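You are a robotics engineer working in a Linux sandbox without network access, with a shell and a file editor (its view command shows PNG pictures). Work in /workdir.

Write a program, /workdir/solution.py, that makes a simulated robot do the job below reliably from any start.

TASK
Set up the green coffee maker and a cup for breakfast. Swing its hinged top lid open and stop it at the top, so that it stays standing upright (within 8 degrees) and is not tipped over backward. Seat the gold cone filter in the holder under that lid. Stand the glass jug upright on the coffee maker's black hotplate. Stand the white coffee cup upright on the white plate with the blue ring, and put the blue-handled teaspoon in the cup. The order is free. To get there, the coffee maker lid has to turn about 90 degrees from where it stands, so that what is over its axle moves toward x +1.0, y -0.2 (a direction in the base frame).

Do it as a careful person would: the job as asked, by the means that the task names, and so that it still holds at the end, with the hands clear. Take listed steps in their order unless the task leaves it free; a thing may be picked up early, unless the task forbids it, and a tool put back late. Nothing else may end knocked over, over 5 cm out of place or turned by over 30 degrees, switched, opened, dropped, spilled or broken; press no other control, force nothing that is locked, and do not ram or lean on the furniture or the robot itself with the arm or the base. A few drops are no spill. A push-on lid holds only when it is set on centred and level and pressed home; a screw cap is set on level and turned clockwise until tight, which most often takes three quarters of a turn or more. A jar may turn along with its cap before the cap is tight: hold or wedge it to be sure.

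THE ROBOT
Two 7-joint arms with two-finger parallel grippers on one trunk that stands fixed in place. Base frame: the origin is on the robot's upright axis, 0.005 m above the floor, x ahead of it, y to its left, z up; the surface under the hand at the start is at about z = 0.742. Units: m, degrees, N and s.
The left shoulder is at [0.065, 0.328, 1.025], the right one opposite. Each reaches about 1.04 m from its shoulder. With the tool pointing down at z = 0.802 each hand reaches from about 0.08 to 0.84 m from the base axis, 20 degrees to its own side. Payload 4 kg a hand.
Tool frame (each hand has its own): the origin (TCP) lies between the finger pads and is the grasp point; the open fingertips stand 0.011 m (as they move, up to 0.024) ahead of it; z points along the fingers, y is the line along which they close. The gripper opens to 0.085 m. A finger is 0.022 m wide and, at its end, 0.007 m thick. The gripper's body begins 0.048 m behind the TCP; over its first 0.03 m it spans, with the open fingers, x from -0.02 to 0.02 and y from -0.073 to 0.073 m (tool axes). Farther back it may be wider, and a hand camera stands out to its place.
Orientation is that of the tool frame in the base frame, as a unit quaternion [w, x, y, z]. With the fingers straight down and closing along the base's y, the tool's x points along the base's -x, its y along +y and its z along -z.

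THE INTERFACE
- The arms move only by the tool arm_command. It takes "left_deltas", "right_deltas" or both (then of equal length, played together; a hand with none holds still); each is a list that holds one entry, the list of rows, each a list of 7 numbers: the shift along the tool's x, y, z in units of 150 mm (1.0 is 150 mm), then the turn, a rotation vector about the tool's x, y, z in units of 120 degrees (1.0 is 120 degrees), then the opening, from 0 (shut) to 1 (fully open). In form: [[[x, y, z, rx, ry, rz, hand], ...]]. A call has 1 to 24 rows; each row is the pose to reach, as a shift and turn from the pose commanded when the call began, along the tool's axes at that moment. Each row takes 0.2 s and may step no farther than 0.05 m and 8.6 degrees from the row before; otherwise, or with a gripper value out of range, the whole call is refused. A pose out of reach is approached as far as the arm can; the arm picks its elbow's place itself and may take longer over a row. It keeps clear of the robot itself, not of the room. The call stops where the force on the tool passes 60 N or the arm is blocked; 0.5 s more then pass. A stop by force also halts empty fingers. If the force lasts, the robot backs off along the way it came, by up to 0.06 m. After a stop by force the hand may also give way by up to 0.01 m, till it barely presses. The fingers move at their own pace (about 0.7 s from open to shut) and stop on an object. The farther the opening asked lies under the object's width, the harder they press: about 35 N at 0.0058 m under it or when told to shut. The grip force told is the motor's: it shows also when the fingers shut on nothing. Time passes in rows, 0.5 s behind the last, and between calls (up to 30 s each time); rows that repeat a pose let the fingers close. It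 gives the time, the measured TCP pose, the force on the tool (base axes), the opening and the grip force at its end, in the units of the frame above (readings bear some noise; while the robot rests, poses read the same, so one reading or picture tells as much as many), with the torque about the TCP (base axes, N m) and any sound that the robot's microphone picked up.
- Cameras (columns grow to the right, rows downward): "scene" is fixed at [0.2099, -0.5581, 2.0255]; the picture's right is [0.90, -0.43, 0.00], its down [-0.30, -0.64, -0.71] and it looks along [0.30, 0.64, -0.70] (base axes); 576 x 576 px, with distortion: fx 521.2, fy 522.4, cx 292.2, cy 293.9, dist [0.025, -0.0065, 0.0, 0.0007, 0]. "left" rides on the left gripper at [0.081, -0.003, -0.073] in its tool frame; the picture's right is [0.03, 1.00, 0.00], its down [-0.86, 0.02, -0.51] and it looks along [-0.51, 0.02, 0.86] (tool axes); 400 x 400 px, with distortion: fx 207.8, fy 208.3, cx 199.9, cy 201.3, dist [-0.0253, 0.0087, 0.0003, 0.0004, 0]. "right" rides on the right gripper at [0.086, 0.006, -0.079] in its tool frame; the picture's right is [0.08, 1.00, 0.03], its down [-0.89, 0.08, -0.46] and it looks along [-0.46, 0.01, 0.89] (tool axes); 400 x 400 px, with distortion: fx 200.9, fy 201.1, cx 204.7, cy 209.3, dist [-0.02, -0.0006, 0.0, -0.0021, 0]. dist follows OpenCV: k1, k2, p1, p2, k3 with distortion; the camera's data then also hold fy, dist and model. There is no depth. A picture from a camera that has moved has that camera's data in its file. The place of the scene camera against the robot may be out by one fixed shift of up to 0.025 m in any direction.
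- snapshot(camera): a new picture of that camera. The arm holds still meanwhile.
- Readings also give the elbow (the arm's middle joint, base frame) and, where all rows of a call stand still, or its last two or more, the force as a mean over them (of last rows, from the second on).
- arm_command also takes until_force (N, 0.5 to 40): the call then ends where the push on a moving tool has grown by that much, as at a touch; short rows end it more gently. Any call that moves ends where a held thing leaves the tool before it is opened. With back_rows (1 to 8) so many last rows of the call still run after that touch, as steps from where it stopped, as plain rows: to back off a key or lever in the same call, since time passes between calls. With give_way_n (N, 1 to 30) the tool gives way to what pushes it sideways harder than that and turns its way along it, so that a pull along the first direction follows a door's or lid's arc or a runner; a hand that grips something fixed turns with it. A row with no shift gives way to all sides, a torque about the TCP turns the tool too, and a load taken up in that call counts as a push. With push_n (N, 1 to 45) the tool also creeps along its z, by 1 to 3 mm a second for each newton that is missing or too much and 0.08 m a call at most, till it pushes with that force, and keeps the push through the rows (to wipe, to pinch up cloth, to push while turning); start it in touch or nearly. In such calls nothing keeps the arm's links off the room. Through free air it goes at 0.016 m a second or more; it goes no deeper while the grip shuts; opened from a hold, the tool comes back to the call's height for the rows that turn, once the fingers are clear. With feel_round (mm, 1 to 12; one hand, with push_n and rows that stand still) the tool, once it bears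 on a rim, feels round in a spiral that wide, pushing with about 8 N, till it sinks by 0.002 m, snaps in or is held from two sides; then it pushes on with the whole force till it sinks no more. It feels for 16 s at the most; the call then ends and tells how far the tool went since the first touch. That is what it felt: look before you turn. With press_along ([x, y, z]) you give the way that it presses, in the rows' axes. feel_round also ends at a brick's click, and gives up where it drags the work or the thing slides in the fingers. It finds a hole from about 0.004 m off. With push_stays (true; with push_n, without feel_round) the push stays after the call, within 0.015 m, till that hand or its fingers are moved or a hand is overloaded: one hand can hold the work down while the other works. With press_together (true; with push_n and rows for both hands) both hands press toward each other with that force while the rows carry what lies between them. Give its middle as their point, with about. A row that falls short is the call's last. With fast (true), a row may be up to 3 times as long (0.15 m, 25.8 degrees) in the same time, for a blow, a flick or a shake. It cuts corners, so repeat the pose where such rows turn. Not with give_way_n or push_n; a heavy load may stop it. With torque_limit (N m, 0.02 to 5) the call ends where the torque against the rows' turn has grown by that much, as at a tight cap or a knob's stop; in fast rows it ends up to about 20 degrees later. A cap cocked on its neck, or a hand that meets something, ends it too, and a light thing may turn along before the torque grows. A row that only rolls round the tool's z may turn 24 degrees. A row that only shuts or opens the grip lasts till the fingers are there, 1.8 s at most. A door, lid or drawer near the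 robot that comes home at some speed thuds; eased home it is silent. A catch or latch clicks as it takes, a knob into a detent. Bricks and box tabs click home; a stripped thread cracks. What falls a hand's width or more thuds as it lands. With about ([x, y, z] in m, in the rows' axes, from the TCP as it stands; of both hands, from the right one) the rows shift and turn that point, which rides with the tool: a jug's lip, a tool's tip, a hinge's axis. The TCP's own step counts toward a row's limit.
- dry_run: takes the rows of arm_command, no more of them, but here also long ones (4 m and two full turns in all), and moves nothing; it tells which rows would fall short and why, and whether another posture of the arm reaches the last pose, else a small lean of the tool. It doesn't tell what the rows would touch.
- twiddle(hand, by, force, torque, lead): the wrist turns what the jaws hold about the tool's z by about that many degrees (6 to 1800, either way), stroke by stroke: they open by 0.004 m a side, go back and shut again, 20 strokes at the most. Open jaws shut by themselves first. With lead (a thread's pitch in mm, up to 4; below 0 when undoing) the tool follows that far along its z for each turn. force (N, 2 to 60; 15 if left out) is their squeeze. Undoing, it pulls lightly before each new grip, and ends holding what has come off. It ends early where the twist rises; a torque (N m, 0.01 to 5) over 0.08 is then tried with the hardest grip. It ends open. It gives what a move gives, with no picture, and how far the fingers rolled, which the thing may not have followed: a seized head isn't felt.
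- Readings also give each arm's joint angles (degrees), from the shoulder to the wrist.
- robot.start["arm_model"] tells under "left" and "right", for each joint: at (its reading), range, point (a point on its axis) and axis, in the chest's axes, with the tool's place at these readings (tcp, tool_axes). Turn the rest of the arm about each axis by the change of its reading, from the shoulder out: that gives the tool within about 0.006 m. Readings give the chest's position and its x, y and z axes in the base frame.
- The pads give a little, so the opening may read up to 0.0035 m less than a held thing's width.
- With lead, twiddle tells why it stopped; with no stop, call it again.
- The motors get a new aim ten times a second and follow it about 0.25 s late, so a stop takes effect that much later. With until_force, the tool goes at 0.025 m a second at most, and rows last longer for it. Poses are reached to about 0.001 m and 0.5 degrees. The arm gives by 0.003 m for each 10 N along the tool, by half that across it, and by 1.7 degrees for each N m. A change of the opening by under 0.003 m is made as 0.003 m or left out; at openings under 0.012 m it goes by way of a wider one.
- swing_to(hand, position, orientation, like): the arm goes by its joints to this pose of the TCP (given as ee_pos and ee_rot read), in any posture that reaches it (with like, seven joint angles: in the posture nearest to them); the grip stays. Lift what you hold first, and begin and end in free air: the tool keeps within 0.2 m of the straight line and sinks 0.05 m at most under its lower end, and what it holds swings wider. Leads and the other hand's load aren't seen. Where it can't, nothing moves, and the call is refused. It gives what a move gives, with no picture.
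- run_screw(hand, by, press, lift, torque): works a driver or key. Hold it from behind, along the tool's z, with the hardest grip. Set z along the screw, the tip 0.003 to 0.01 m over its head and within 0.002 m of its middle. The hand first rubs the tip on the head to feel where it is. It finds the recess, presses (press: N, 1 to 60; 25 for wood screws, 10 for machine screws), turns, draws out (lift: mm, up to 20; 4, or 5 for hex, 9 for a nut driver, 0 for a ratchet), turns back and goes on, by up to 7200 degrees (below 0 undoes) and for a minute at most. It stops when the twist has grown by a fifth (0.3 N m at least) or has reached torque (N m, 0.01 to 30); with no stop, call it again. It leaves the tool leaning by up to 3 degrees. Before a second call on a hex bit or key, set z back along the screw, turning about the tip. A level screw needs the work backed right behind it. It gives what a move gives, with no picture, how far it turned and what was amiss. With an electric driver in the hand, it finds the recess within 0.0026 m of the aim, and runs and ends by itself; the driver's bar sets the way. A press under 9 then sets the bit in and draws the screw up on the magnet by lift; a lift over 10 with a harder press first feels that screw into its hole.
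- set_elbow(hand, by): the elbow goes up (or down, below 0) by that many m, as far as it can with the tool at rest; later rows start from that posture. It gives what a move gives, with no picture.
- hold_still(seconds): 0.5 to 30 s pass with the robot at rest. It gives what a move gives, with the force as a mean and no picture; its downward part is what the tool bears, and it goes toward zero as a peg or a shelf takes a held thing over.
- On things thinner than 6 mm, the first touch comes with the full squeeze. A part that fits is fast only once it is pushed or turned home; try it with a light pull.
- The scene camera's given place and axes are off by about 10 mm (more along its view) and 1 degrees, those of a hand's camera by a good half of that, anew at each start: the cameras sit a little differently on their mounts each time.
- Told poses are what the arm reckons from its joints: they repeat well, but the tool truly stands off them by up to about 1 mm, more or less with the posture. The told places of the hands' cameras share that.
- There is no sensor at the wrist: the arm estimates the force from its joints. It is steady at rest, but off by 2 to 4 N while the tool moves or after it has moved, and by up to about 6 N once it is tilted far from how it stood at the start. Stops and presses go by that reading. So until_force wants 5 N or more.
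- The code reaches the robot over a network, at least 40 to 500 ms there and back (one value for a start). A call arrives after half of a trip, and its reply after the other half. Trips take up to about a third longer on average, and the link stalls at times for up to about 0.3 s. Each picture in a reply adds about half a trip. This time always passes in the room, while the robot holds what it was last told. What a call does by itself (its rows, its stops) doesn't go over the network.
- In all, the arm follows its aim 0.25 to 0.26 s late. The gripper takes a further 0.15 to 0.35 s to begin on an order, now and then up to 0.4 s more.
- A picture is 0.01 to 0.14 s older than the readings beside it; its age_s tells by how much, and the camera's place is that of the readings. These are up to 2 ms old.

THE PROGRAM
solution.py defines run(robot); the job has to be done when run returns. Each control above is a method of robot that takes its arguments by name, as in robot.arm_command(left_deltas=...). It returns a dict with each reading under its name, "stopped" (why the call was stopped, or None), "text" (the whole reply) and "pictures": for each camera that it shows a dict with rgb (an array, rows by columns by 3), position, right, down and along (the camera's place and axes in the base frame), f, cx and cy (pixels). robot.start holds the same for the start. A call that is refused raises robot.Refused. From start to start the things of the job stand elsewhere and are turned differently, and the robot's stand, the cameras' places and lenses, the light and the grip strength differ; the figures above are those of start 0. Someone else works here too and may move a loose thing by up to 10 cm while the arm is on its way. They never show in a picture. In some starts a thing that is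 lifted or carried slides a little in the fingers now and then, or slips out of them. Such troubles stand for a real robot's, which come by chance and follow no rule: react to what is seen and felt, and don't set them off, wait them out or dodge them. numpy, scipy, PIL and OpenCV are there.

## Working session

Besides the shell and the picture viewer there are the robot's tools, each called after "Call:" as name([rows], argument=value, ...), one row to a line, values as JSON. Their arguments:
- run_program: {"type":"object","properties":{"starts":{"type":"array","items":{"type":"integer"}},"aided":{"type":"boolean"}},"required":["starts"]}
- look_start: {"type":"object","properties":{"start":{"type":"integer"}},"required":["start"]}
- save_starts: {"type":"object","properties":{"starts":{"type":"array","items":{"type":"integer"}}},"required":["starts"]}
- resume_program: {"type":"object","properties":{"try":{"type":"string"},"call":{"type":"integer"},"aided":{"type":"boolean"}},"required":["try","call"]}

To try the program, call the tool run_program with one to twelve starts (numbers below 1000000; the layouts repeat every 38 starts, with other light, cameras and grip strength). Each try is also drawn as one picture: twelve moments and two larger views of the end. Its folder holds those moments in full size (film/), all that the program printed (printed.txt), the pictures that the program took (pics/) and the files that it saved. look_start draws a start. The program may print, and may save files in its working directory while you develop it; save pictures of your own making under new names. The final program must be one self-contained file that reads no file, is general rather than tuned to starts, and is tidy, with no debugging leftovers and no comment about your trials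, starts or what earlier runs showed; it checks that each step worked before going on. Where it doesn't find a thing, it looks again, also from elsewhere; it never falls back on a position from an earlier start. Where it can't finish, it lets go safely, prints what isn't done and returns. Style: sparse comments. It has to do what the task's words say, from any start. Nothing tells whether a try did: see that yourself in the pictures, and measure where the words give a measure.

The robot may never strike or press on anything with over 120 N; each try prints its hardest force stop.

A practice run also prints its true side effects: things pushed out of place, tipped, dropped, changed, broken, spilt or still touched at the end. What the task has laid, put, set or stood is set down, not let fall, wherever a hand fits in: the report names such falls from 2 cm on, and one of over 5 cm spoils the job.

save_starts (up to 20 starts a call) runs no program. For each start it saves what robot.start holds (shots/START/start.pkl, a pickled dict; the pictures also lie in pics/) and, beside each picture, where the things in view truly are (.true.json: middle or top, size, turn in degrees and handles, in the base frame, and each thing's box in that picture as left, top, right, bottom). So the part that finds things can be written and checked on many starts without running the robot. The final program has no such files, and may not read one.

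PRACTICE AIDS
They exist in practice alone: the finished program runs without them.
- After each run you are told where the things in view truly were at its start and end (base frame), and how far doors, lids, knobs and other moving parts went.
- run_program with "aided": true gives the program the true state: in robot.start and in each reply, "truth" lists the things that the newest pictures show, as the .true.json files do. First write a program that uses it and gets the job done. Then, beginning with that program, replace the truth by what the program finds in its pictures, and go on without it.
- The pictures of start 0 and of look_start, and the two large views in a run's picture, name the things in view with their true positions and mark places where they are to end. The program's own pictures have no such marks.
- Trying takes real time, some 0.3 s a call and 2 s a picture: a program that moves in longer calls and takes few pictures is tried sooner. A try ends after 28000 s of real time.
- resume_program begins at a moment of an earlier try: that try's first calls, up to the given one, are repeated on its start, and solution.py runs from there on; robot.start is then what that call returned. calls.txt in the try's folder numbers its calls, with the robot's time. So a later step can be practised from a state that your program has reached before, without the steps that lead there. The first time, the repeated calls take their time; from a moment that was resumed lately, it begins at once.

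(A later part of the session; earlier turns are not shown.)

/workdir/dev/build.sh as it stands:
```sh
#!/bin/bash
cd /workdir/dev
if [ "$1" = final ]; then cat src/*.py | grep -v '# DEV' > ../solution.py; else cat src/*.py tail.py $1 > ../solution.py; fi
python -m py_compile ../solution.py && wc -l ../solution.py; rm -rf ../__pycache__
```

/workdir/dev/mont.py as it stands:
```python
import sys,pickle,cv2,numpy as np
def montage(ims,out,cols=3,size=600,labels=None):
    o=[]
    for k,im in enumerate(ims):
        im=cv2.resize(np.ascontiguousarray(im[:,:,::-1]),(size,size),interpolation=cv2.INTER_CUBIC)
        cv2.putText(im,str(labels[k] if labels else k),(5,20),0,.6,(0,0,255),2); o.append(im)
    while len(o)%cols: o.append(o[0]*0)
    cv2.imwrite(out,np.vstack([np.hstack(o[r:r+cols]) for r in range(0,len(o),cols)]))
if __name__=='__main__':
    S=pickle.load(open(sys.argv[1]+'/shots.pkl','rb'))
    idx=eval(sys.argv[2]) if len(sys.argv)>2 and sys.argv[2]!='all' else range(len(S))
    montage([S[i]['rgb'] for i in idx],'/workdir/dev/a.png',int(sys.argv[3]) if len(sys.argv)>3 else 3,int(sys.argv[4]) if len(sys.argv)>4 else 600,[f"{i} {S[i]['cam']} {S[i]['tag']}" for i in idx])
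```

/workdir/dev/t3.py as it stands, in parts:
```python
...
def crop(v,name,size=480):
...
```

View /workdir/runs/025_start380319/film.png

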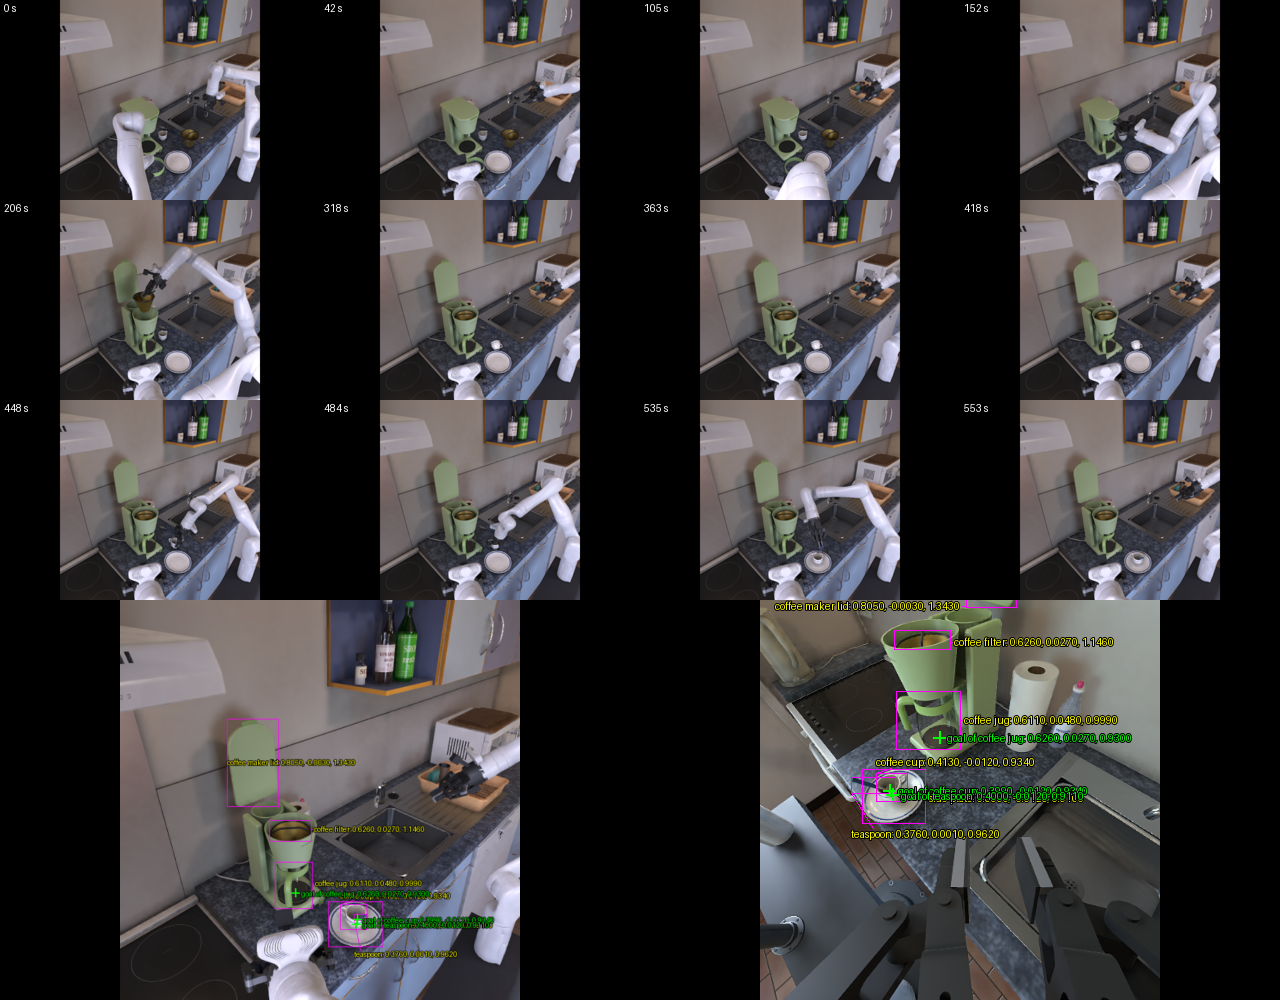

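```bash
cd /workdir && python - <<'E'
from PIL import Image, ImageDraw
fs='155_right 161_right 182_right 193_right 204_right 208_right 256_right 270_right 274_right 289_right 297_right 305_right'.split()
W=Image.new('RGB',(4*340,3*340))
for i,f in enumerate(fs):
    im=Image.open(f'runs/025_start380319/pics/{f}.png').convert('RGB').crop((30,10,370,350)); ImageDraw.Draw(im).text((4,4),f,fill='red'); W.paste(im,(i%4*340,i//4*340))
W.save('dev/a.png')
E
```

```text
(no output)
```

View /workdir/dev/a.png

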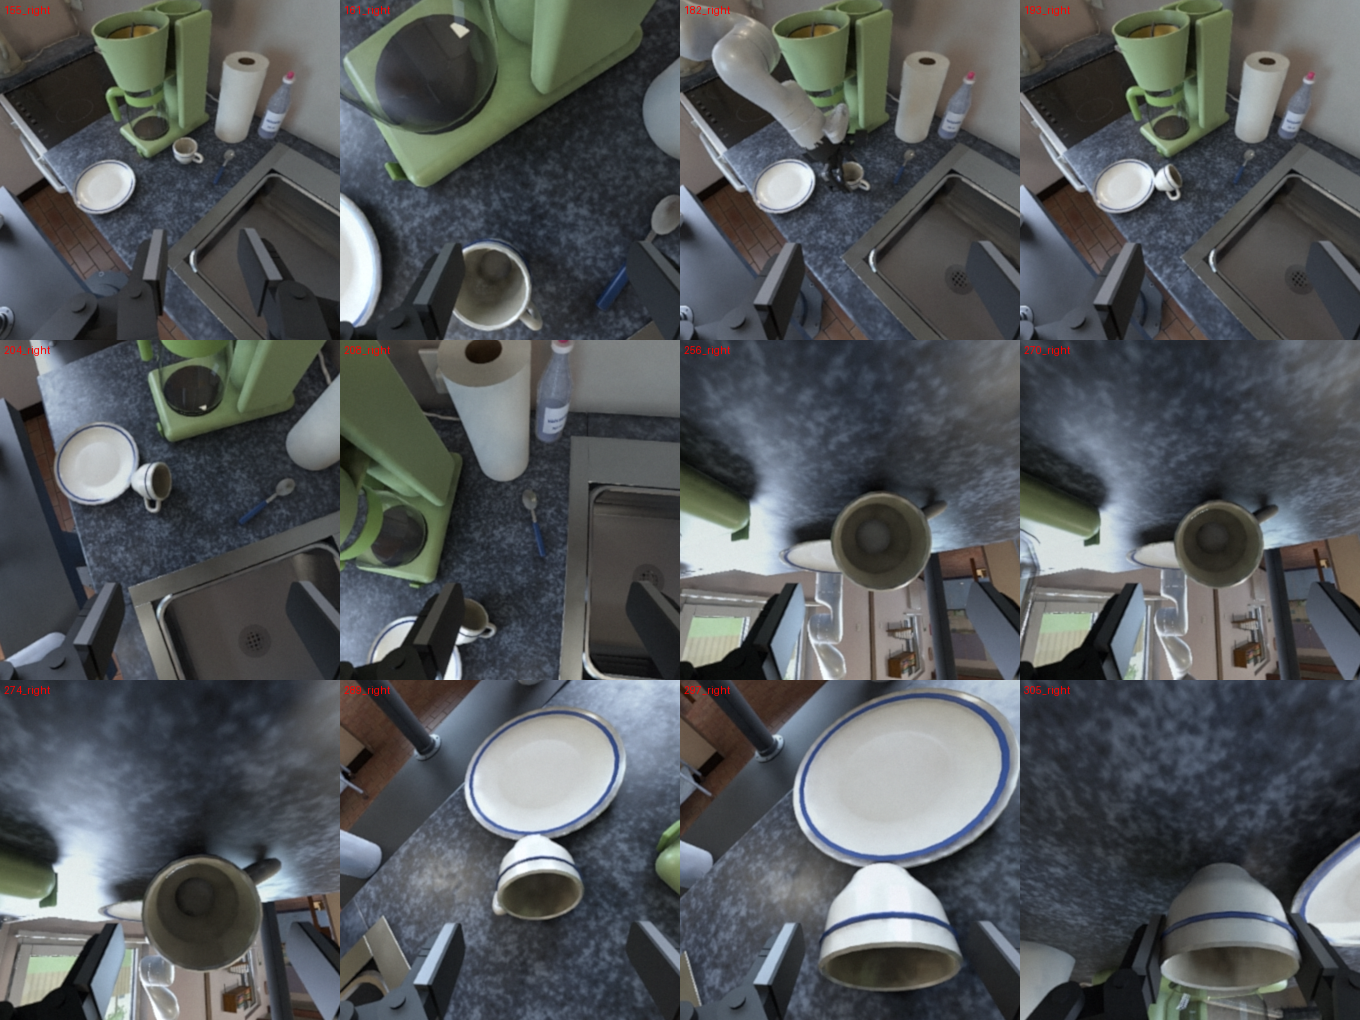

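```bash
cd /workdir && ls runs/025_start380279/pics | grep right.png | tr '\n' ' ' | cut -c1-700; python - <<'E'
from PIL import Image, ImageDraw
import glob
fs=sorted(glob.glob('runs/025_start380279/pics/*right.png'))[13:28]
W=Image.new('RGB',(5*280,3*280))
for i,f in enumerate(fs):
    im=Image.open(f).convert('RGB').crop((70,45,210,185)).resize((280,280),Image.BICUBIC); ImageDraw.Draw(im).text((4,4),f.split('/')[-1],fill='red'); W.paste(im,(i%5*280,i//5*280))
W.save('dev/a.png')
E
```

```text
000_right.png 008_right.png 018_right.png 024_right.png 028_right.png 038_right.png 047_right.png 057_right.png 061_right.png 065_right.png 074_right.png 086_right.png 093_right.png 097_right.png 101_right.png 110_right.png 116_right.png 122_right.png 126_right.png 145_right.png 150_right.png 154_right.png 158_right.png 166_right.png 179_right.png 198_right.png 204_right.png 208_right.png 212_right.png 219_right.png 231_right.png 238_right.png 242_right.png 246_right.png 253_right.png 263_right.png 269_right.png 273_right.png 278_right.png 287_right.png 293_right.png 297_right.png 302_right.png 309_right.png 320_right.png 
```

View /workdir/dev/a.png

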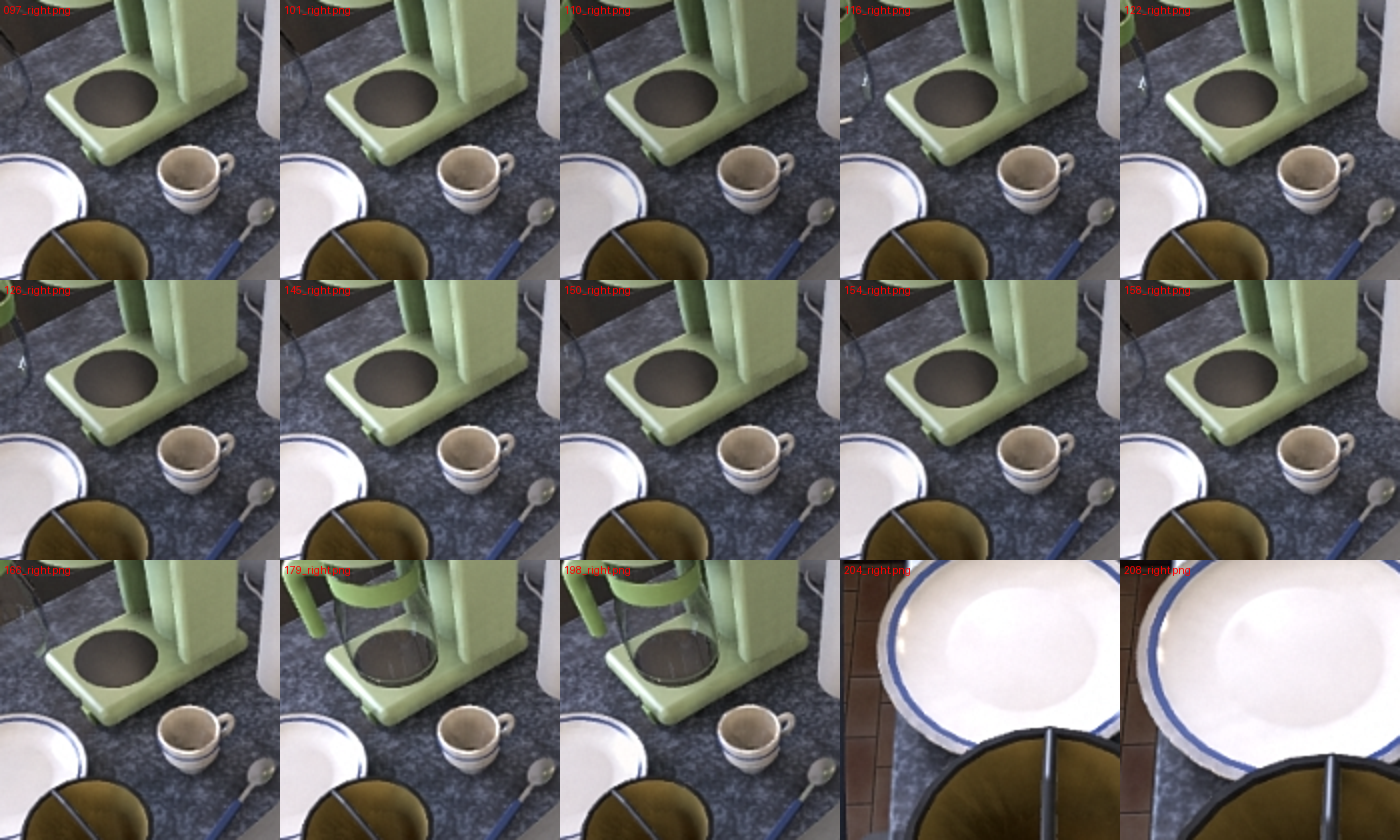

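```bash
cd /workdir && python - <<'E'
from PIL import Image, ImageDraw
import glob
ns=[101,110,116,122,126,166]
W=Image.new('RGB',(6*250,3*250))
d='runs/025_start380279/pics/'
def near(n,c): return min(glob.glob(d+f'*{c}.png'),key=lambda f:abs(int(f.split('/')[-1][:3])-n))
for i,n in enumerate(ns):
    for j,(c,box) in enumerate((('right',(0,0,150,150)),('left',(0,0,400,400)),('scene',(150,200,370,420)))):
        f=near(n,c)
        im=Image.open(f).convert('RGB').crop(box).resize((250,250),Image.BICUBIC); ImageDraw.Draw(im).text((4,4),f.split('/')[-1],fill='red'); W.paste(im,(i*250,j*250))
W.save('dev/a.png')
E
sed -n '92,140p' runs/025_start380279/calls.txt | tr '\n' ';'
```

```text
92 148.7 s snapshot;93 150.2 s arm_command;94 151.6 s arm_command;95 152.5 s arm_command;96 152.7 s snapshot;97 153.1 s snapshot;98 153.4 s snapshot;99 154.9 s arm_command;100 156.4 s arm_command;101 157.6 s arm_command;102 157.8 s snapshot;103 158.2 s snapshot;104 158.6 s snapshot;105 160.1 s arm_command;106 160.3 s snapshot;107 160.7 s snapshot;108 161.1 s snapshot;109 162.6 s arm_command;110 164.6 s arm_command;111 166.1 s arm_command;112 167.0 s arm_command;113 168.0 s arm_command;114 168.9 s arm_command;115 169.9 s arm_command;116 172.9 s arm_command;117 174.4 s arm_command;118 176.8 s arm_command;119 178.1 s arm_command;120 180.2 s arm_command;121 181.9 s arm_command;122 185.1 s swing_to;123 185.3 s snapshot;124 185.7 s snapshot;125 186.0 s snapshot;126 188.6 s arm_command;127 191.6 s swing_to;128 191.9 s snapshot;129 192.3 s snapshot;130 192.6 s snapshot;131 195.6 s arm_command;132 195.8 s snapshot;133 196.2 s snapshot;134 196.6 s snapshot;135 199.1 s arm_command;136 199.4 s snapshot;137 199.7 s snapshot;138 200.1 s snapshot;139 202.8 s arm_command;140 203.7 s arm_command;
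```

View /workdir/dev/a.png

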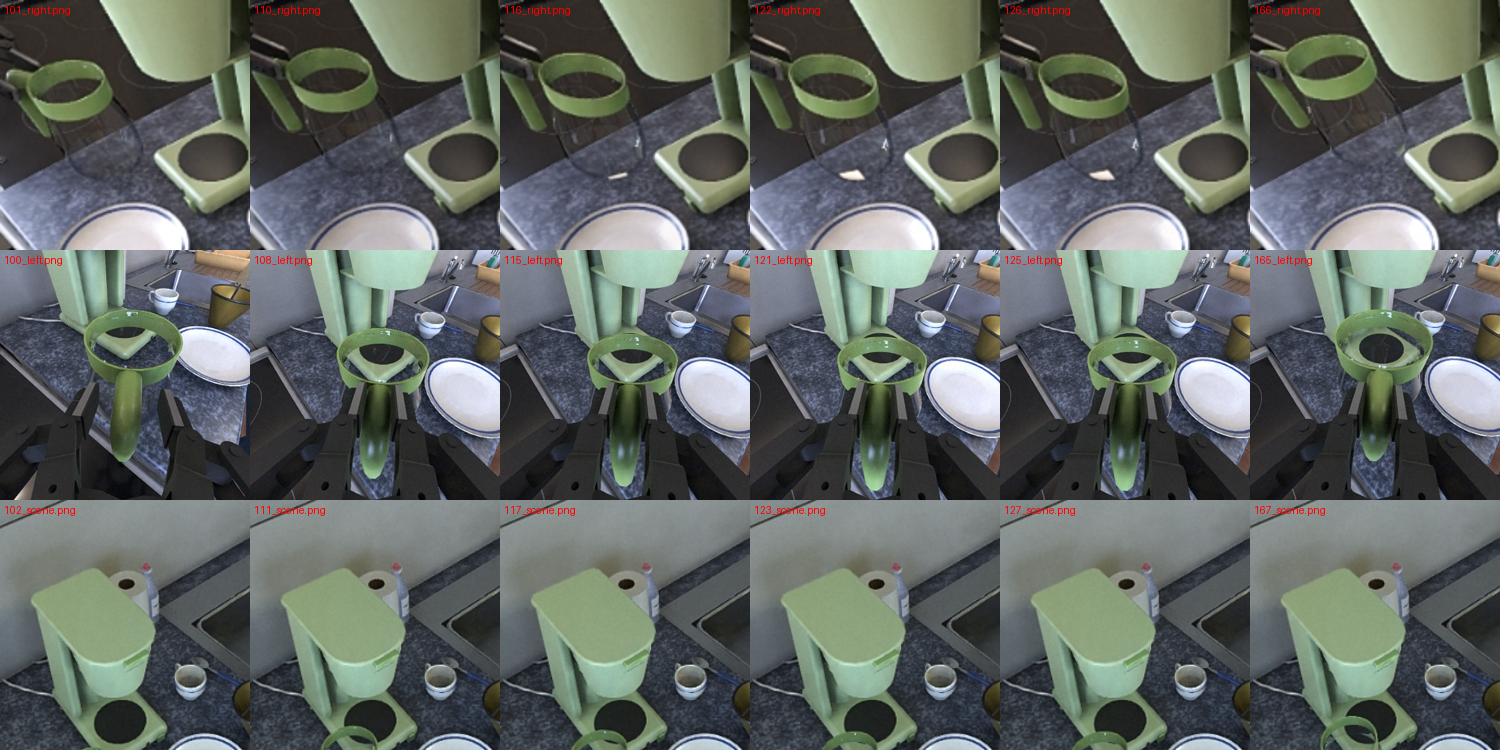

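```bash
cd /workdir/dev && cp -r src src_025 && ./build.sh && cat tail.py | head -120 && cat lib.py | head -70
```

```text
1763 ../solution.py


# ---- development logging
import pickle, builtins, time, traceback
_LOG = open('log.txt', 'w'); _SHOTS = []; _TRUTH = {}; _J = []
_NM = {'jug': 'coffee jug', 'filter': 'coffee filter', 'cup': 'coffee cup', 'spoon': 'teaspoon', 'plate': 'side plate'}
def _log(*a): builtins.print('%6.1f' % (_J[0].body.reading['time'] if _J else 0), *a, file=_LOG, flush=True)
def print(*a): _log('!!', *a); builtins.print('%.0f' % _J[0].body.reading['time'], *a)
def _wrap(cls, name, after):
    old = getattr(cls, name)
    def new(s, *a, **k):
        T = time.process_time(); r = old(s, *a, **k); after(s, r, time.process_time() - T, *a, **k); return r
    setattr(cls, name, new)
_view = Body.view
def _newview(s, camera, reply=None):
    reply = reply or s.robot.snapshot(camera=camera); v = _view(s, camera, reply)
    for t in reply.get('truth') or []:
        o = _TRUTH.get(t['name']); j = _J[0]
        if o and t['name'] in _NM.values() and (np.linalg.norm(np.subtract(o['centre'], t['centre'])) > .003 or abs(o['tilt'] - t['tilt']) > 1): _log('   TRUE', t['name'], t['centre'], t['yaw'], t['tilt'], t['foot_top_z'][0])
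        _TRUTH[t['name']] = t
    v.number = len(_SHOTS)
    _SHOTS.append(dict(vars(v), rgb=v.rgb.astype(np.uint8), cam=camera, truth=dict(_TRUTH), tag='%.0f' % s.reading['time'], hands={h: (s.pose(h), s.width(h)) for h in HANDS}))
    return v
Body.view = _newview
def _err(n, t):
    if n == 'maker' and 'coffee maker hotplate' in _TRUTH: return '%.0f' % (1000 * np.linalg.norm(t.pose[0] + UP * .03 - _TRUTH['coffee maker hotplate']['top']))
    if _NM.get(n) not in _TRUTH: return ''
    c = {'jug': (.0245, 0, .07), 'filter': (0, 0, .054), 'cup': (.0145, 0, .0285), 'spoon': (0, 0, .004), 'plate': (0, 0, .011)}[n]
    return '%.0f' % (1000 * np.linalg.norm(t.pose[0] + t.size * t.pose[1] @ c - _TRUTH[_NM[n]]['centre']))
def _upd(s, r, T, views, names):
    _SHOTS[views[-1].number]['things'] = {k: Thing(**vars(t)) for k, t in s.things.items()}; _SHOTS[views[-1].number]['level'] = s.level
    _log('see', '%d-%d' % (views[0].number, views[-1].number), ' '.join('%s%s %.2f e%s%s' % (n[:3], '?' * (n in s.unsure), s.last[n].support, _err(n, s.things[n]), ' t%.0f' % tilt_of(s.things[n].pose) if tilt_of(s.things[n].pose) > .1 else '') if n in s.things else n + ' NONE %.2f' % s.last[n].support for n in names), '%.1fs' % T)
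_wrap(Scene, 'update', _upd)
_wrap(Scene, 'update_lid', lambda s, r, T, v: _log('lid', round(s.lid_angle, 1), 'sup %.2f' % s.last['lid'].support, 'true', _TRUTH.get('coffee maker lid', {}).get('now'), '%.1fs' % T))
_wrap(Planner, 'carry', lambda s, r, T, n, *a: _log('plan', n, r and (r.hand, round(r.route.cost, 1), np.degrees(r.posture).round().tolist()), '%.1fs' % T))
def _snd(b): return [v for k, v in b.reading.items() if ('sound' in k or 'heard' in k) and v] or ''
_wrap(Body, 'move', lambda b, r, T, h, poses, *a, **k: _log(' move', h[0], np.round(b.pose(h)[0], 4).tolist(), 'off %.1f' % (1000 * np.linalg.norm(b.pose(h)[0] - poses[-1][0])), 'F', b.reading[h + '_ft_force'], 'w', b.width(h), k.get('until_force', ''), (r or '')[:90].split('):')[-1][:40], _snd(b)))
_wrap(Body, 'grip', lambda b, r, T, h, o: _log(' grip', h[0], o, r, _snd(b)))
_wrap(Body, 'swing', lambda b, r, T, h, g: (not r or np.abs(b.joints(h) - g).max() > .3) and _log(' swing', h[0], r, np.degrees(b.joints(h) - g).round(), b.reading['stopped']))
_wrap(Job, '__init__', lambda s, *a: _J.append(s))
_fit = fit
def fit(name, thing, grounds, freedoms, reaches=(4, 3, 2)):
    r = _fit(name, thing, grounds, freedoms, reaches)
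    if reaches[0] == 8: _log('held', name, 'sup %.2f' % r.support, 'mm %.1f deg %.1f' % (1000 * np.linalg.norm(r.pose[0] - thing.pose[0]), np.degrees(angle_between(r.pose[1], thing.pose[1]))), 'e', _err(name, thing), '>', _err(name, r))
    return r
_run = run
_SW = []
class _Spy:
    def __init__(s, r): s._r = r
    def __getattr__(s, k): return getattr(s._r, k)
    def swing_to(s, **k):
        before = _J[0].body.reading; keep = lambda r: {a: b for a, b in r.items() if a not in ('pictures', 'truth', 'arm_model')}
        try: r = s._r.swing_to(**k)
        except Exception as e: _SW.append((keep(before), k, str(e))); raise
        _SW.append((keep(before), k, keep(r))); return r
def run(robot):
    try: _run(_Spy(robot))
    finally: pickle.dump(_SHOTS, open('shots.pkl', 'wb')); pickle.dump(_SW, open('swings.pkl', 'wb'))
import glob,pickle
for f in sorted(glob.glob('/workdir/dev/src/*.py')): exec(compile(open(f).read(),f,'exec'))
def from_quat(q): return Rot.from_quat([q[1],q[2],q[3],q[0]]).as_matrix()
def load_old(run):
    S=pickle.load(open(run+'/shots.pkl','rb')); M={k:np.zeros(6) for k in ('left','right','scene')}
    V=[]
    for s in S:
        c=s['cam']; l=s['last']
        V.append(View(s,c,M[c]) if c=='scene' else View(s,c,M[c],(np.array(l[c+'_ee_pos']),from_quat(l[c+'_ee_rot'])),l[c+'_grip_width']))
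    return V
import os,builtins,io,contextlib
def load(run):
    run='/workdir/runs/'+run
    S=pickle.load(open(run+'/shots.pkl','rb')); M={k:Thing(name=k,mount=np.zeros(6),tint=None) for k in ('left','right','scene')}
    V=[]
    for s in S:
        v=View.__new__(View); vars(v).update(s); v.rgb=v.rgb.astype(np.float32); v.camera=M[v.cam]; v.maps=None; V.append(v)
        for h,(pose,w) in v.hands.items():
            if h!=v.cam: v.hide_balls(placed(hand_balls(w),pose))
    f=run+'/cal2.pkl'
    if not os.path.exists(f):
        n=[v.tag in('start','survey') for v in V].index(False)
        z=calibrate(V[:n],.9)
        pickle.dump((M,z),open(f,'wb'))
    m,z=pickle.load(open(f,'rb'))
    for k in M: vars(M[k]).update(vars(m[k]))
    return V,z
RUNS=[os.path.basename(os.path.dirname(f)) for f in sorted(glob.glob('/workdir/runs/0[01][71]_start*/shots.pkl'))]
def true_things(v):
    t=v.truth; o={}; sc=t['side plate']['size'][0]/.183 if 'side plate' in t else 1
    h=t.get('coffee maker hotplate'); l=t.get('coffee maker lid')
    if h and l:
        o['maker']=standing(np.array(h['top'])-UP*.03,bearing(np.array(l['pivot'])-h['top']),lid=l['now'],size=1)
        o['lid']=Thing(pose=lid_pose(o['maker'],l['now']),size=1)
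    for n,k in (('jug','coffee jug'),('filter','coffee filter'),('cup','coffee cup'),('plate','side plate'),('spoon','teaspoon')):
        x=t.get(k)
        if not x or x['tilt']>3: continue
        p=at(x['centre'],x['centre'][2]-x['size'][2]/2); s=x['size']
        if n in('jug','cup'): p=p-heading(x['yaw'])*(s[0]-s[1])/2*(.9 if n=='cup' else 1)
        o[n]=standing(p,x['yaw'],size=sc if n in('cup','plate','spoon') else 1)
    return o
from mont import montage
def show(g,name,t,size=450,reach=3):
    v=g.view; sp,no,de,i,o=outline(g,name,t); m=edge_matches(g,name,t,reach)
    al=v.project(t.pose[0]+t.size*LOOKS[name].corners@t.pose[1].T); lo,hi=np.clip(al.min(0),0,len(v.rgb)),np.clip(al.max(0),0,len(v.rgb)); c=(lo+hi)/2; w=(hi-lo).max()*1.15+12; k=size/w
    im=np.clip(cv2.warpAffine(v.rgb,np.array([[k,0,size/2-k*c[0]],[0,k,size/2-k*c[1]]]),(size,size),flags=cv2.INTER_CUBIC)*1.2,0,255).astype(np.uint8)
    if len(m):
        play=.8+.001*v.focal[0]/np.median(de)
        for s,n,r in zip(sp,no,m):
            a=((s-c)*k+size/2).astype(int).tolist(); b=((s+n*r[0]*play-c)*k+size/2).astype(int).tolist()
            col=(0,0,255) if r[1]<.4 else (0,255,255) if abs(r[0])<.9 else (255,0,0)
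            cv2.circle(im,a,2,col,-1)
            if r[1]>=.4: cv2.line(im,a,b,col,1)
    return im
def standing(place, yaw=0.0, **more):
    return Thing(pose=(np.asarray(place, float), turn(UP, yaw)), **more)
def load2(run):
    """views of a run of the full program, with the final camera corrections"""
    V=[]
    for s in pickle.load(open('/workdir/runs/'+run+'/shots.pkl','rb')):
        v=View.__new__(View); vars(v).update(s); v.rgb=v.rgb.astype(np.float32); v.maps=None; V.append(v)
    return V
```

Call:
run_program(starts=[380279,380374,380319], aided=true)

```text
start 380279: the program ran to its end; ended at 399 s after 235 calls; force stops 0; side effects: none; picture: runs/026_start380279/film.png
truly, at the start (base frame, m): coffee maker lid middle [0.662, 0.059, 1.218], turned to -0.0 degrees (shut 0.0, open 100.0); coffee filter middle [0.393, -0.144, 0.958], turned -98.0 degrees; coffee jug middle [0.443, 0.199, 0.974], turned -7.0 degrees; coffee maker hotplate top [0.613, 0.067, 0.934], turned -100.0 degrees; coffee cup middle [0.581, -0.118, 0.934], turned -15.0 degrees; side plate middle [0.395, 0.031, 0.916], turned -83.0 degrees; teaspoon middle [0.556, -0.201, 0.909], turned 7.0 degrees; coffee cup1 top [0.567, -0.114, 0.909], turned -15.0 degrees; hob plus key middle [0.393, 0.41, 0.876], slid to -0.0 (shut 0.0, open 0.002); hob minus key middle [0.398, 0.459, 0.876], slid to -0.0 (shut 0.0, open 0.002); small front ring key middle [0.406, 0.548, 0.876], slid to -0.0 (shut 0.0, open 0.002); large back ring key middle [0.412, 0.61, 0.876], slid to -0.0 (shut 0.0, open 0.002); oven temperature dial middle [0.329, 0.452, 0.772], turned to 0.0 degrees (shut 0.0, open 300.0); tap spout middle [0.672, -0.55, 0.997], turned to 0.0 degrees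 (shut -20.0, open 75.0); coffee maker switch middle [0.526, 0.028, 0.92], turned to -10.0 degrees (shut -10.0, open 10.0); coffee maker middle [0.662, 0.058, 1.057], turned -100.0 degrees
truly, at the end (base frame, m): coffee maker lid middle [0.792, 0.037, 1.348], turned to 89.6 degrees (shut 0.0, open 100.0); coffee filter middle [0.613, 0.067, 1.15], turned -135.0 degrees; coffee jug middle [0.598, 0.088, 1.004], turned 126.0 degrees; coffee maker hotplate top [0.614, 0.068, 0.934], turned -100.0 degrees; coffee cup middle [0.41, 0.027, 0.943], turned -16.0 degrees; side plate middle [0.395, 0.031, 0.916], turned -83.0 degrees; teaspoon middle [0.368, 0.046, 0.975], turned -34.0 degrees; coffee cup1 top [0.396, 0.031, 0.918], turned -16.0 degrees; hob plus key middle [0.393, 0.41, 0.876], slid to -0.0 (shut 0.0, open 0.002); hob minus key middle [0.398, 0.459, 0.876], slid to -0.0 (shut 0.0, open 0.002)
truly, parts that move: coffee maker lid turns from 0 (shut) to 100 (open) degrees: -0 at the start, -0 to 89.6 on the way, 89.6 at the end; hob plus key slides from 0 (shut) to 2 (open) mm: -0 at the start, -0 to -0 on the way, -0 at the end; hob minus key slides from 0 (shut) to 2 (open) mm: -0 at the start, -0 to -0 on the way, -0 at the end; small front ring key slides from 0 (shut) to 2 (open) mm: -0 at the start, -0 to -0 on the way, -0 at the end; large back ring key slides from 0 (shut) to 2 (open) mm: -0 at the start, -0 to -0 on the way, -0 at the end; oven temperature dial turns from 0 (shut) to 300 (open) degrees: 0 at the start, 0 to 0 on the way, 0 at the end; tap spout turns from -20 (shut) to 75 (open) degrees: 0 at the start, 0 to 0 on the way, 0 at the end; coffee maker switch turns from -10 (shut) to 10 (open) degrees: -10 at the start, -10 to -10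 on the way, -10 at the end
161 lid: the fingers meet something on the way
215 ROWS right False [ 33.  23. -19.  69. -68. -46.  79.] [ 29.   4.   2.  82. -54.  -7.  74.]
217 ROWS right False [ 15.   5. -14.  81. -59.  -8.  81.] [ 25. -15.  22.  94. -40.  33.  70.]
248 filter: it has slipped out of the fingers
398 All done.

start 380374: the program ran to its end; ended at 326 s after 188 calls; force stops 0; side effects: none; picture: runs/026_start380374/film.png
truly, at the start (base frame, m): coffee maker lid middle [0.693, 0.096, 1.214], turned to -0.0 degrees (shut 0.0, open 100.0); coffee filter middle [0.465, -0.146, 0.954], turned -91.0 degrees; coffee jug middle [0.451, 0.221, 0.97], turned -111.0 degrees; coffee maker hotplate top [0.644, 0.098, 0.93], turned -93.0 degrees; coffee cup middle [0.73, -0.063, 0.929], turned 85.0 degrees; side plate middle [0.443, 0.024, 0.911], turned -79.0 degrees; teaspoon middle [0.616, -0.087, 0.904], turned -47.0 degrees; hob plus key middle [0.384, 0.412, 0.872], slid to -0.0 (shut 0.0, open 0.002); hob minus key middle [0.383, 0.462, 0.872], slid to -0.0 (shut 0.0, open 0.002); small front ring key middle [0.38, 0.551, 0.872], slid to -0.0 (shut 0.0, open 0.002); large back ring key middle [0.379, 0.613, 0.872], slid to -0.0 (shut 0.0, open 0.002); oven temperature dial middle [0.315, 0.446, 0.768], turned to 0.0 degrees (shut 0.0, open 300.0); coffee maker switch middle [0.562, 0.05, 0.916], turned to -10.0 degrees (shut -10.0, open 10.0); coffee maker middle [0.693, 0.096, 1.053], turned -93.0 degrees; washing-up liquid cap middle [0.785, -0.172, 1.082], turned -49.0 degrees
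truly, at the end (base frame, m): coffee maker lid middle [0.826, 0.09, 1.344], turned to 90.0 degrees (shut 0.0, open 100.0); coffee filter middle [0.639, 0.099, 1.146], turned -45.0 degrees; coffee jug middle [0.62, 0.092, 1.0], turned -167.0 degrees; coffee maker hotplate top [0.644, 0.098, 0.93], turned -93.0 degrees; coffee cup middle [0.445, 0.039, 0.938], turned 82.0 degrees; side plate middle [0.443, 0.024, 0.911], turned -79.0 degrees; teaspoon middle [0.42, 0.045, 0.968], turned -45.0 degrees; coffee cup1 top [0.443, 0.025, 0.913], turned 82.0 degrees; hob plus key middle [0.384, 0.412, 0.872], slid to -0.0 (shut 0.0, open 0.002); hob minus key middle [0.383, 0.462, 0.872], slid to -0.0 (shut 0.0, open 0.002); small front ring key middle [0.38, 0.551, 0.872], slid to -0.0 (shut 0.0, open 0.002)
truly, parts that move: coffee maker lid turns from 0 (shut) to 100 (open) degrees: -0 at the start, -0 to 90 on the way, 90 at the end; hob plus key slides from 0 (shut) to 2 (open) mm: -0 at the start, -0 to -0 on the way, -0 at the end; hob minus key slides from 0 (shut) to 2 (open) mm: -0 at the start, -0 to -0 on the way, -0 at the end; small front ring key slides from 0 (shut) to 2 (open) mm: -0 at the start, -0 to -0 on the way, -0 at the end; large back ring key slides from 0 (shut) to 2 (open) mm: -0 at the start, -0 to -0 on the way, -0 at the end; oven temperature dial turns from 0 (shut) to 300 (open) degrees: 0 at the start, 0 to 0 on the way, 0 at the end; coffee maker switch turns from -10 (shut) to 10 (open) degrees: -10 at the start, -10 to -10 on the way, -10 at the end; tap spout turns from -20 (shut) to 75 (open) degrees: 0 at the start, 0 to 0 on the way, 0 at the end
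152 ROWS right False [ 21.  32. -43.  62. -57. -44.  84.] [ 21.  10. -14.  77. -47.  -5.  77.]
209 cup: no free way for the left arm
226 cup: the cup has been moved
325 All done.

start 380319: the program ran to its end; ended at 313 s after 209 calls; force stops 0; side effects: none; picture: runs/026_start380319/film.png
truly, at the start (base frame, m): coffee maker lid middle [0.675, 0.019, 1.213], turned to -0.0 degrees (shut 0.0, open 100.0); coffee filter middle [0.429, -0.193, 0.954], turned 71.0 degrees; coffee jug middle [0.448, 0.17, 0.969], turned -2.0 degrees; coffee maker hotplate top [0.626, 0.027, 0.93], turned -99.0 degrees; coffee cup middle [0.612, -0.132, 0.926], turned -85.0 degrees; side plate middle [0.398, -0.012, 0.91], turned 178.0 degrees; teaspoon middle [0.653, -0.222, 0.903], turned 12.0 degrees; coffee cup1 top [0.611, -0.119, 0.903], turned -85.0 degrees; hob plus key middle [0.406, 0.37, 0.872], slid to -0.0 (shut 0.0, open 0.002); hob minus key middle [0.41, 0.42, 0.872], slid to -0.0 (shut 0.0, open 0.002); small front ring key middle [0.419, 0.508, 0.872], slid to -0.0 (shut 0.0, open 0.002); large back ring key middle [0.425, 0.57, 0.872], slid to -0.0 (shut 0.0, open 0.002); oven temperature dial middle [0.342, 0.412, 0.768], turned to 0.0 degrees (shut 0.0, open 300.0); small back ring key middle [0.431, 0.632, 0.872], slid to -0.0 (shut 0.0, open 0.002); coffee maker switch middle [0.539, -0.011, 0.915], turned to -10.0 degrees (shut -10.0, open 10.0); tap spout middle [0.686, -0.589, 0.992], turned to 0.0 degrees (shut -20.0, open 75.0)
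truly, at the end (base frame, m): coffee maker lid middle [0.805, -0.003, 1.343], turned to 89.7 degrees (shut 0.0, open 100.0); coffee filter middle [0.626, 0.028, 1.146], turned 45.0 degrees; coffee jug middle [0.612, 0.048, 0.999], turned 126.0 degrees; coffee maker hotplate top [0.626, 0.027, 0.93], turned -99.0 degrees; coffee cup middle [0.399, -0.025, 0.934], turned -85.0 degrees; side plate middle [0.398, -0.012, 0.91], turned 178.0 degrees; teaspoon middle [0.374, 0.002, 0.962], turned -32.0 degrees; coffee cup1 top [0.398, -0.012, 0.911], turned -85.0 degrees; hob plus key middle [0.406, 0.37, 0.872], slid to -0.0 (shut 0.0, open 0.002)
truly, parts that move: coffee maker lid turns from 0 (shut) to 100 (open) degrees: -0 at the start, -0 to 89.7 on the way, 89.7 at the end; hob plus key slides from 0 (shut) to 2 (open) mm: -0 at the start, -0 to -0 on the way, -0 at the end; hob minus key slides from 0 (shut) to 2 (open) mm: -0 at the start, -0 to -0 on the way, -0 at the end; small front ring key slides from 0 (shut) to 2 (open) mm: -0 at the start, -0 to -0 on the way, -0 at the end; large back ring key slides from 0 (shut) to 2 (open) mm: -0 at the start, -0 to -0 on the way, -0 at the end; oven temperature dial turns from 0 (shut) to 300 (open) degrees: 0 at the start, 0 to 0 on the way, 0 at the end; small back ring key slides from 0 (shut) to 2 (open) mm: -0 at the start, -0 to -0 on the way, -0 at the end; coffee maker switch turns from -10 (shut) to 10 (open) degrees: -10 at the start, -10 to -10 on the way, -10 at the end
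171 ROWS right False [ 34.  20. -10.  74. -67. -40.  73.] [ 29.   2.   8.  85. -53.  -3.  70.]
187 filter: the filter has been moved
312 All done.
```

```bash
cd /workdir && awk '$1>140 && $1<222' runs/026_start380279/log.txt | cut -c1-170; echo; awk '$1>195 && $1<228' runs/026_start380374/log.txt | cut -c1-170; cat runs/025_start380279/pics/108_left.json | head -c 700; echo; grep -h held runs/02[1236]*/log.txt | awk '{print $3,$5}' | sort | awk '{a[$1]=a[$1]" "$2} END{for(k in a) print k, substr(a[k],1,120)}'
```

```text
 141.7    TRUE coffee jug [0.597, 0.086, 1.004] 126.0 0 0.934
 141.7 lid 2.5 sup 0.47 true -0.0 0.3s
 141.7 see 38-40 mak 0.78 e1 lid 0.47 e t3 pla 0.97 e0 jug 0.65 e2 fil 0.75 e2 cup 0.70 e1 spo 0.79 e1 0.7s
 145.9  grip r 0 0.0 
 161.3  move r [0.4933, 0.0823, 1.2038] off 7.9 F [-1.6, 0.2, -2.6] w 0.0 8  the force on the tool changed by as muc 
 161.3 !! lid: the fingers meet something on the way
 163.1  move r [0.429, 0.0751, 1.2039] off 0.4 F [2.0, -1.2, -2.6] w 0.0   
 175.3 lid 0.2 sup 0.49 true -0.0 0.3s
 175.3 see 41-43 mak 0.78 e2 lid 0.49 e t0 pla 0.97 e0 jug 0.64 e3 fil 0.75 e1 cup 0.69 e1 spo 0.78 e1 0.7s
 179.0  grip r 0 0.0 
 194.5  move r [0.5018, 0.0828, 1.1934] off 0.8 F [1.0, -0.9, -3.2] w 0.0 8  
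 213.0  move r [0.7598, 0.0428, 1.4715] off 1.3 F [-1.4, 1.9, -4.7] w 0.0 20  
 214.8  move r [0.6961, 0.0361, 1.4592] off 1.2 F [1.6, -0.2, -2.2] w 0.0   
 214.8 !! ROWS right False [ 33.  23. -19.  69. -68. -46.  79.] [ 29.   4.   2.  82. -54.  -7.  74.]
 217.1  move r [0.6487, -0.0536, 1.5137] off 1.4 F [1.0, -0.9, -2.9] w 0.0   
 217.1 !! ROWS right False [ 15.   5. -14.  81. -59.  -8.  81.] [ 25. -15.  22.  94. -40.  33.  70.]
 219.9  move r [0.5454, -0.2319, 1.4161] off 1.6 F [1.6, -2.1, -2.9] w 0.0   

 197.3  move l [0.6375, 0.1035, 1.2031] off 0.7 F [0.7, 2.1, 0.7] w 0.006 6  
 198.8  move l [0.6378, 0.1051, 1.2022] off 5.8 F [0.9, 1.3, 0.7] w 0.006 6  the force on the tool changed by as muc 
 200.8  grip l 0.04 0.04 
 202.5  move l [0.6065, 0.1373, 1.2486] off 1.4 F [2.0, 0.8, -2.2] w 0.04   
 205.6    TRUE coffee filter [0.639, 0.099, 1.146] -45.0 0 1.092
 205.6 lid 90.7 sup 0.60 true 90.0 0.3s
 205.6 see 41-43 mak 0.74 e2 lid 0.60 e t91 pla 0.88 e1 jug 0.65 e1 fil 0.82 e1 cup 0.82 e2 spo 0.88 e2 0.7s
 205.6 plan cup ('left', 0.2, [-141.0, -61.0, 147.0, 33.0, 69.0, 84.0, -83.0]) 0.2s
 209.3  grip l 0.085 0.0852 
 209.3 !! cup: no free way for the left arm
 209.3 lid 90.6 sup 0.58 true 90.0 0.3s
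 209.3 see 44-46 mak 0.72 e2 lid 0.58 e t91 pla 0.84 e1 jug 0.64 e1 fil 0.83 e1 cup 0.81 e2 spo 0.87 e2 0.7s
 209.3 plan cup ('left', 0.2, [43.0, 61.0, -25.0, 32.0, 61.0, 83.0, -83.0]) 0.2s
 215.8  grip l 0.085 0.0852 
 225.6    TRUE coffee cup [0.78, -0.072, 0.929] 82.0 0 0.9
 225.6 see 47-49 mak 0.60 e2 pla 0.67 e1 jug 0.48 e3 fil 0.91 e2 cup 0.62 e4 spo 0.79 e1 1.4s
 225.6 !! cup: the cup has been moved
{"position": [0.455, 0.2842, 1.1734], "right": [-0.7525, -0.6578, 0.0317], "down": [-0.5264, 0.5717, -0.6294], "along": [0.3958, -0.4904, -0.7764], "f": 215.8, "cx": 199.7, "cy": 193.5, "fy": 216.2, "dist": [-0.0365, 0.003, 0.0003, 0.001, 0], "model": "radial", "age_s": 0.032}
l  -0.0488, -0.0548, -0.0681, -0.1717, 0.2339,
spoon  0.29 0.31 0.37 0.39 0.39 0.44 0.45 0.49 0.51 0.52 0.53 0.55 0.55 0.56 0.58 0.58 0.61 0.65 0.65 0.66 0.66 0.67 0.68 0.69
jug  0.59 0.59 0.63 0.63 0.65 0.66 0.66 0.66 0.67 0.67 0.67 0.68 0.68 0.68 0.69 0.70 0.71 0.72 0.75 0.75 0.77 0.79 0.80 0.81
cup  0.48 0.52 0.55 0.56 0.59 0.60 0.62 0.63 0.64 0.66 0.67 0.69 0.73 0.73 0.74 0.76 0.79 0.79 0.80 0.80 0.80 0.81 0.81 0.82
r  -0.0531, -0.1516, -0.2135, 0.012,
filter  0.69 0.71 0.73 0.74 0.79 0.80 0.80 0.81 0.81 0.81 0.82 0.82 0.83 0.84 0.84 0.84 0.85 0.85 0.85 0.85 0.86 0.86 0.86 0.86
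```

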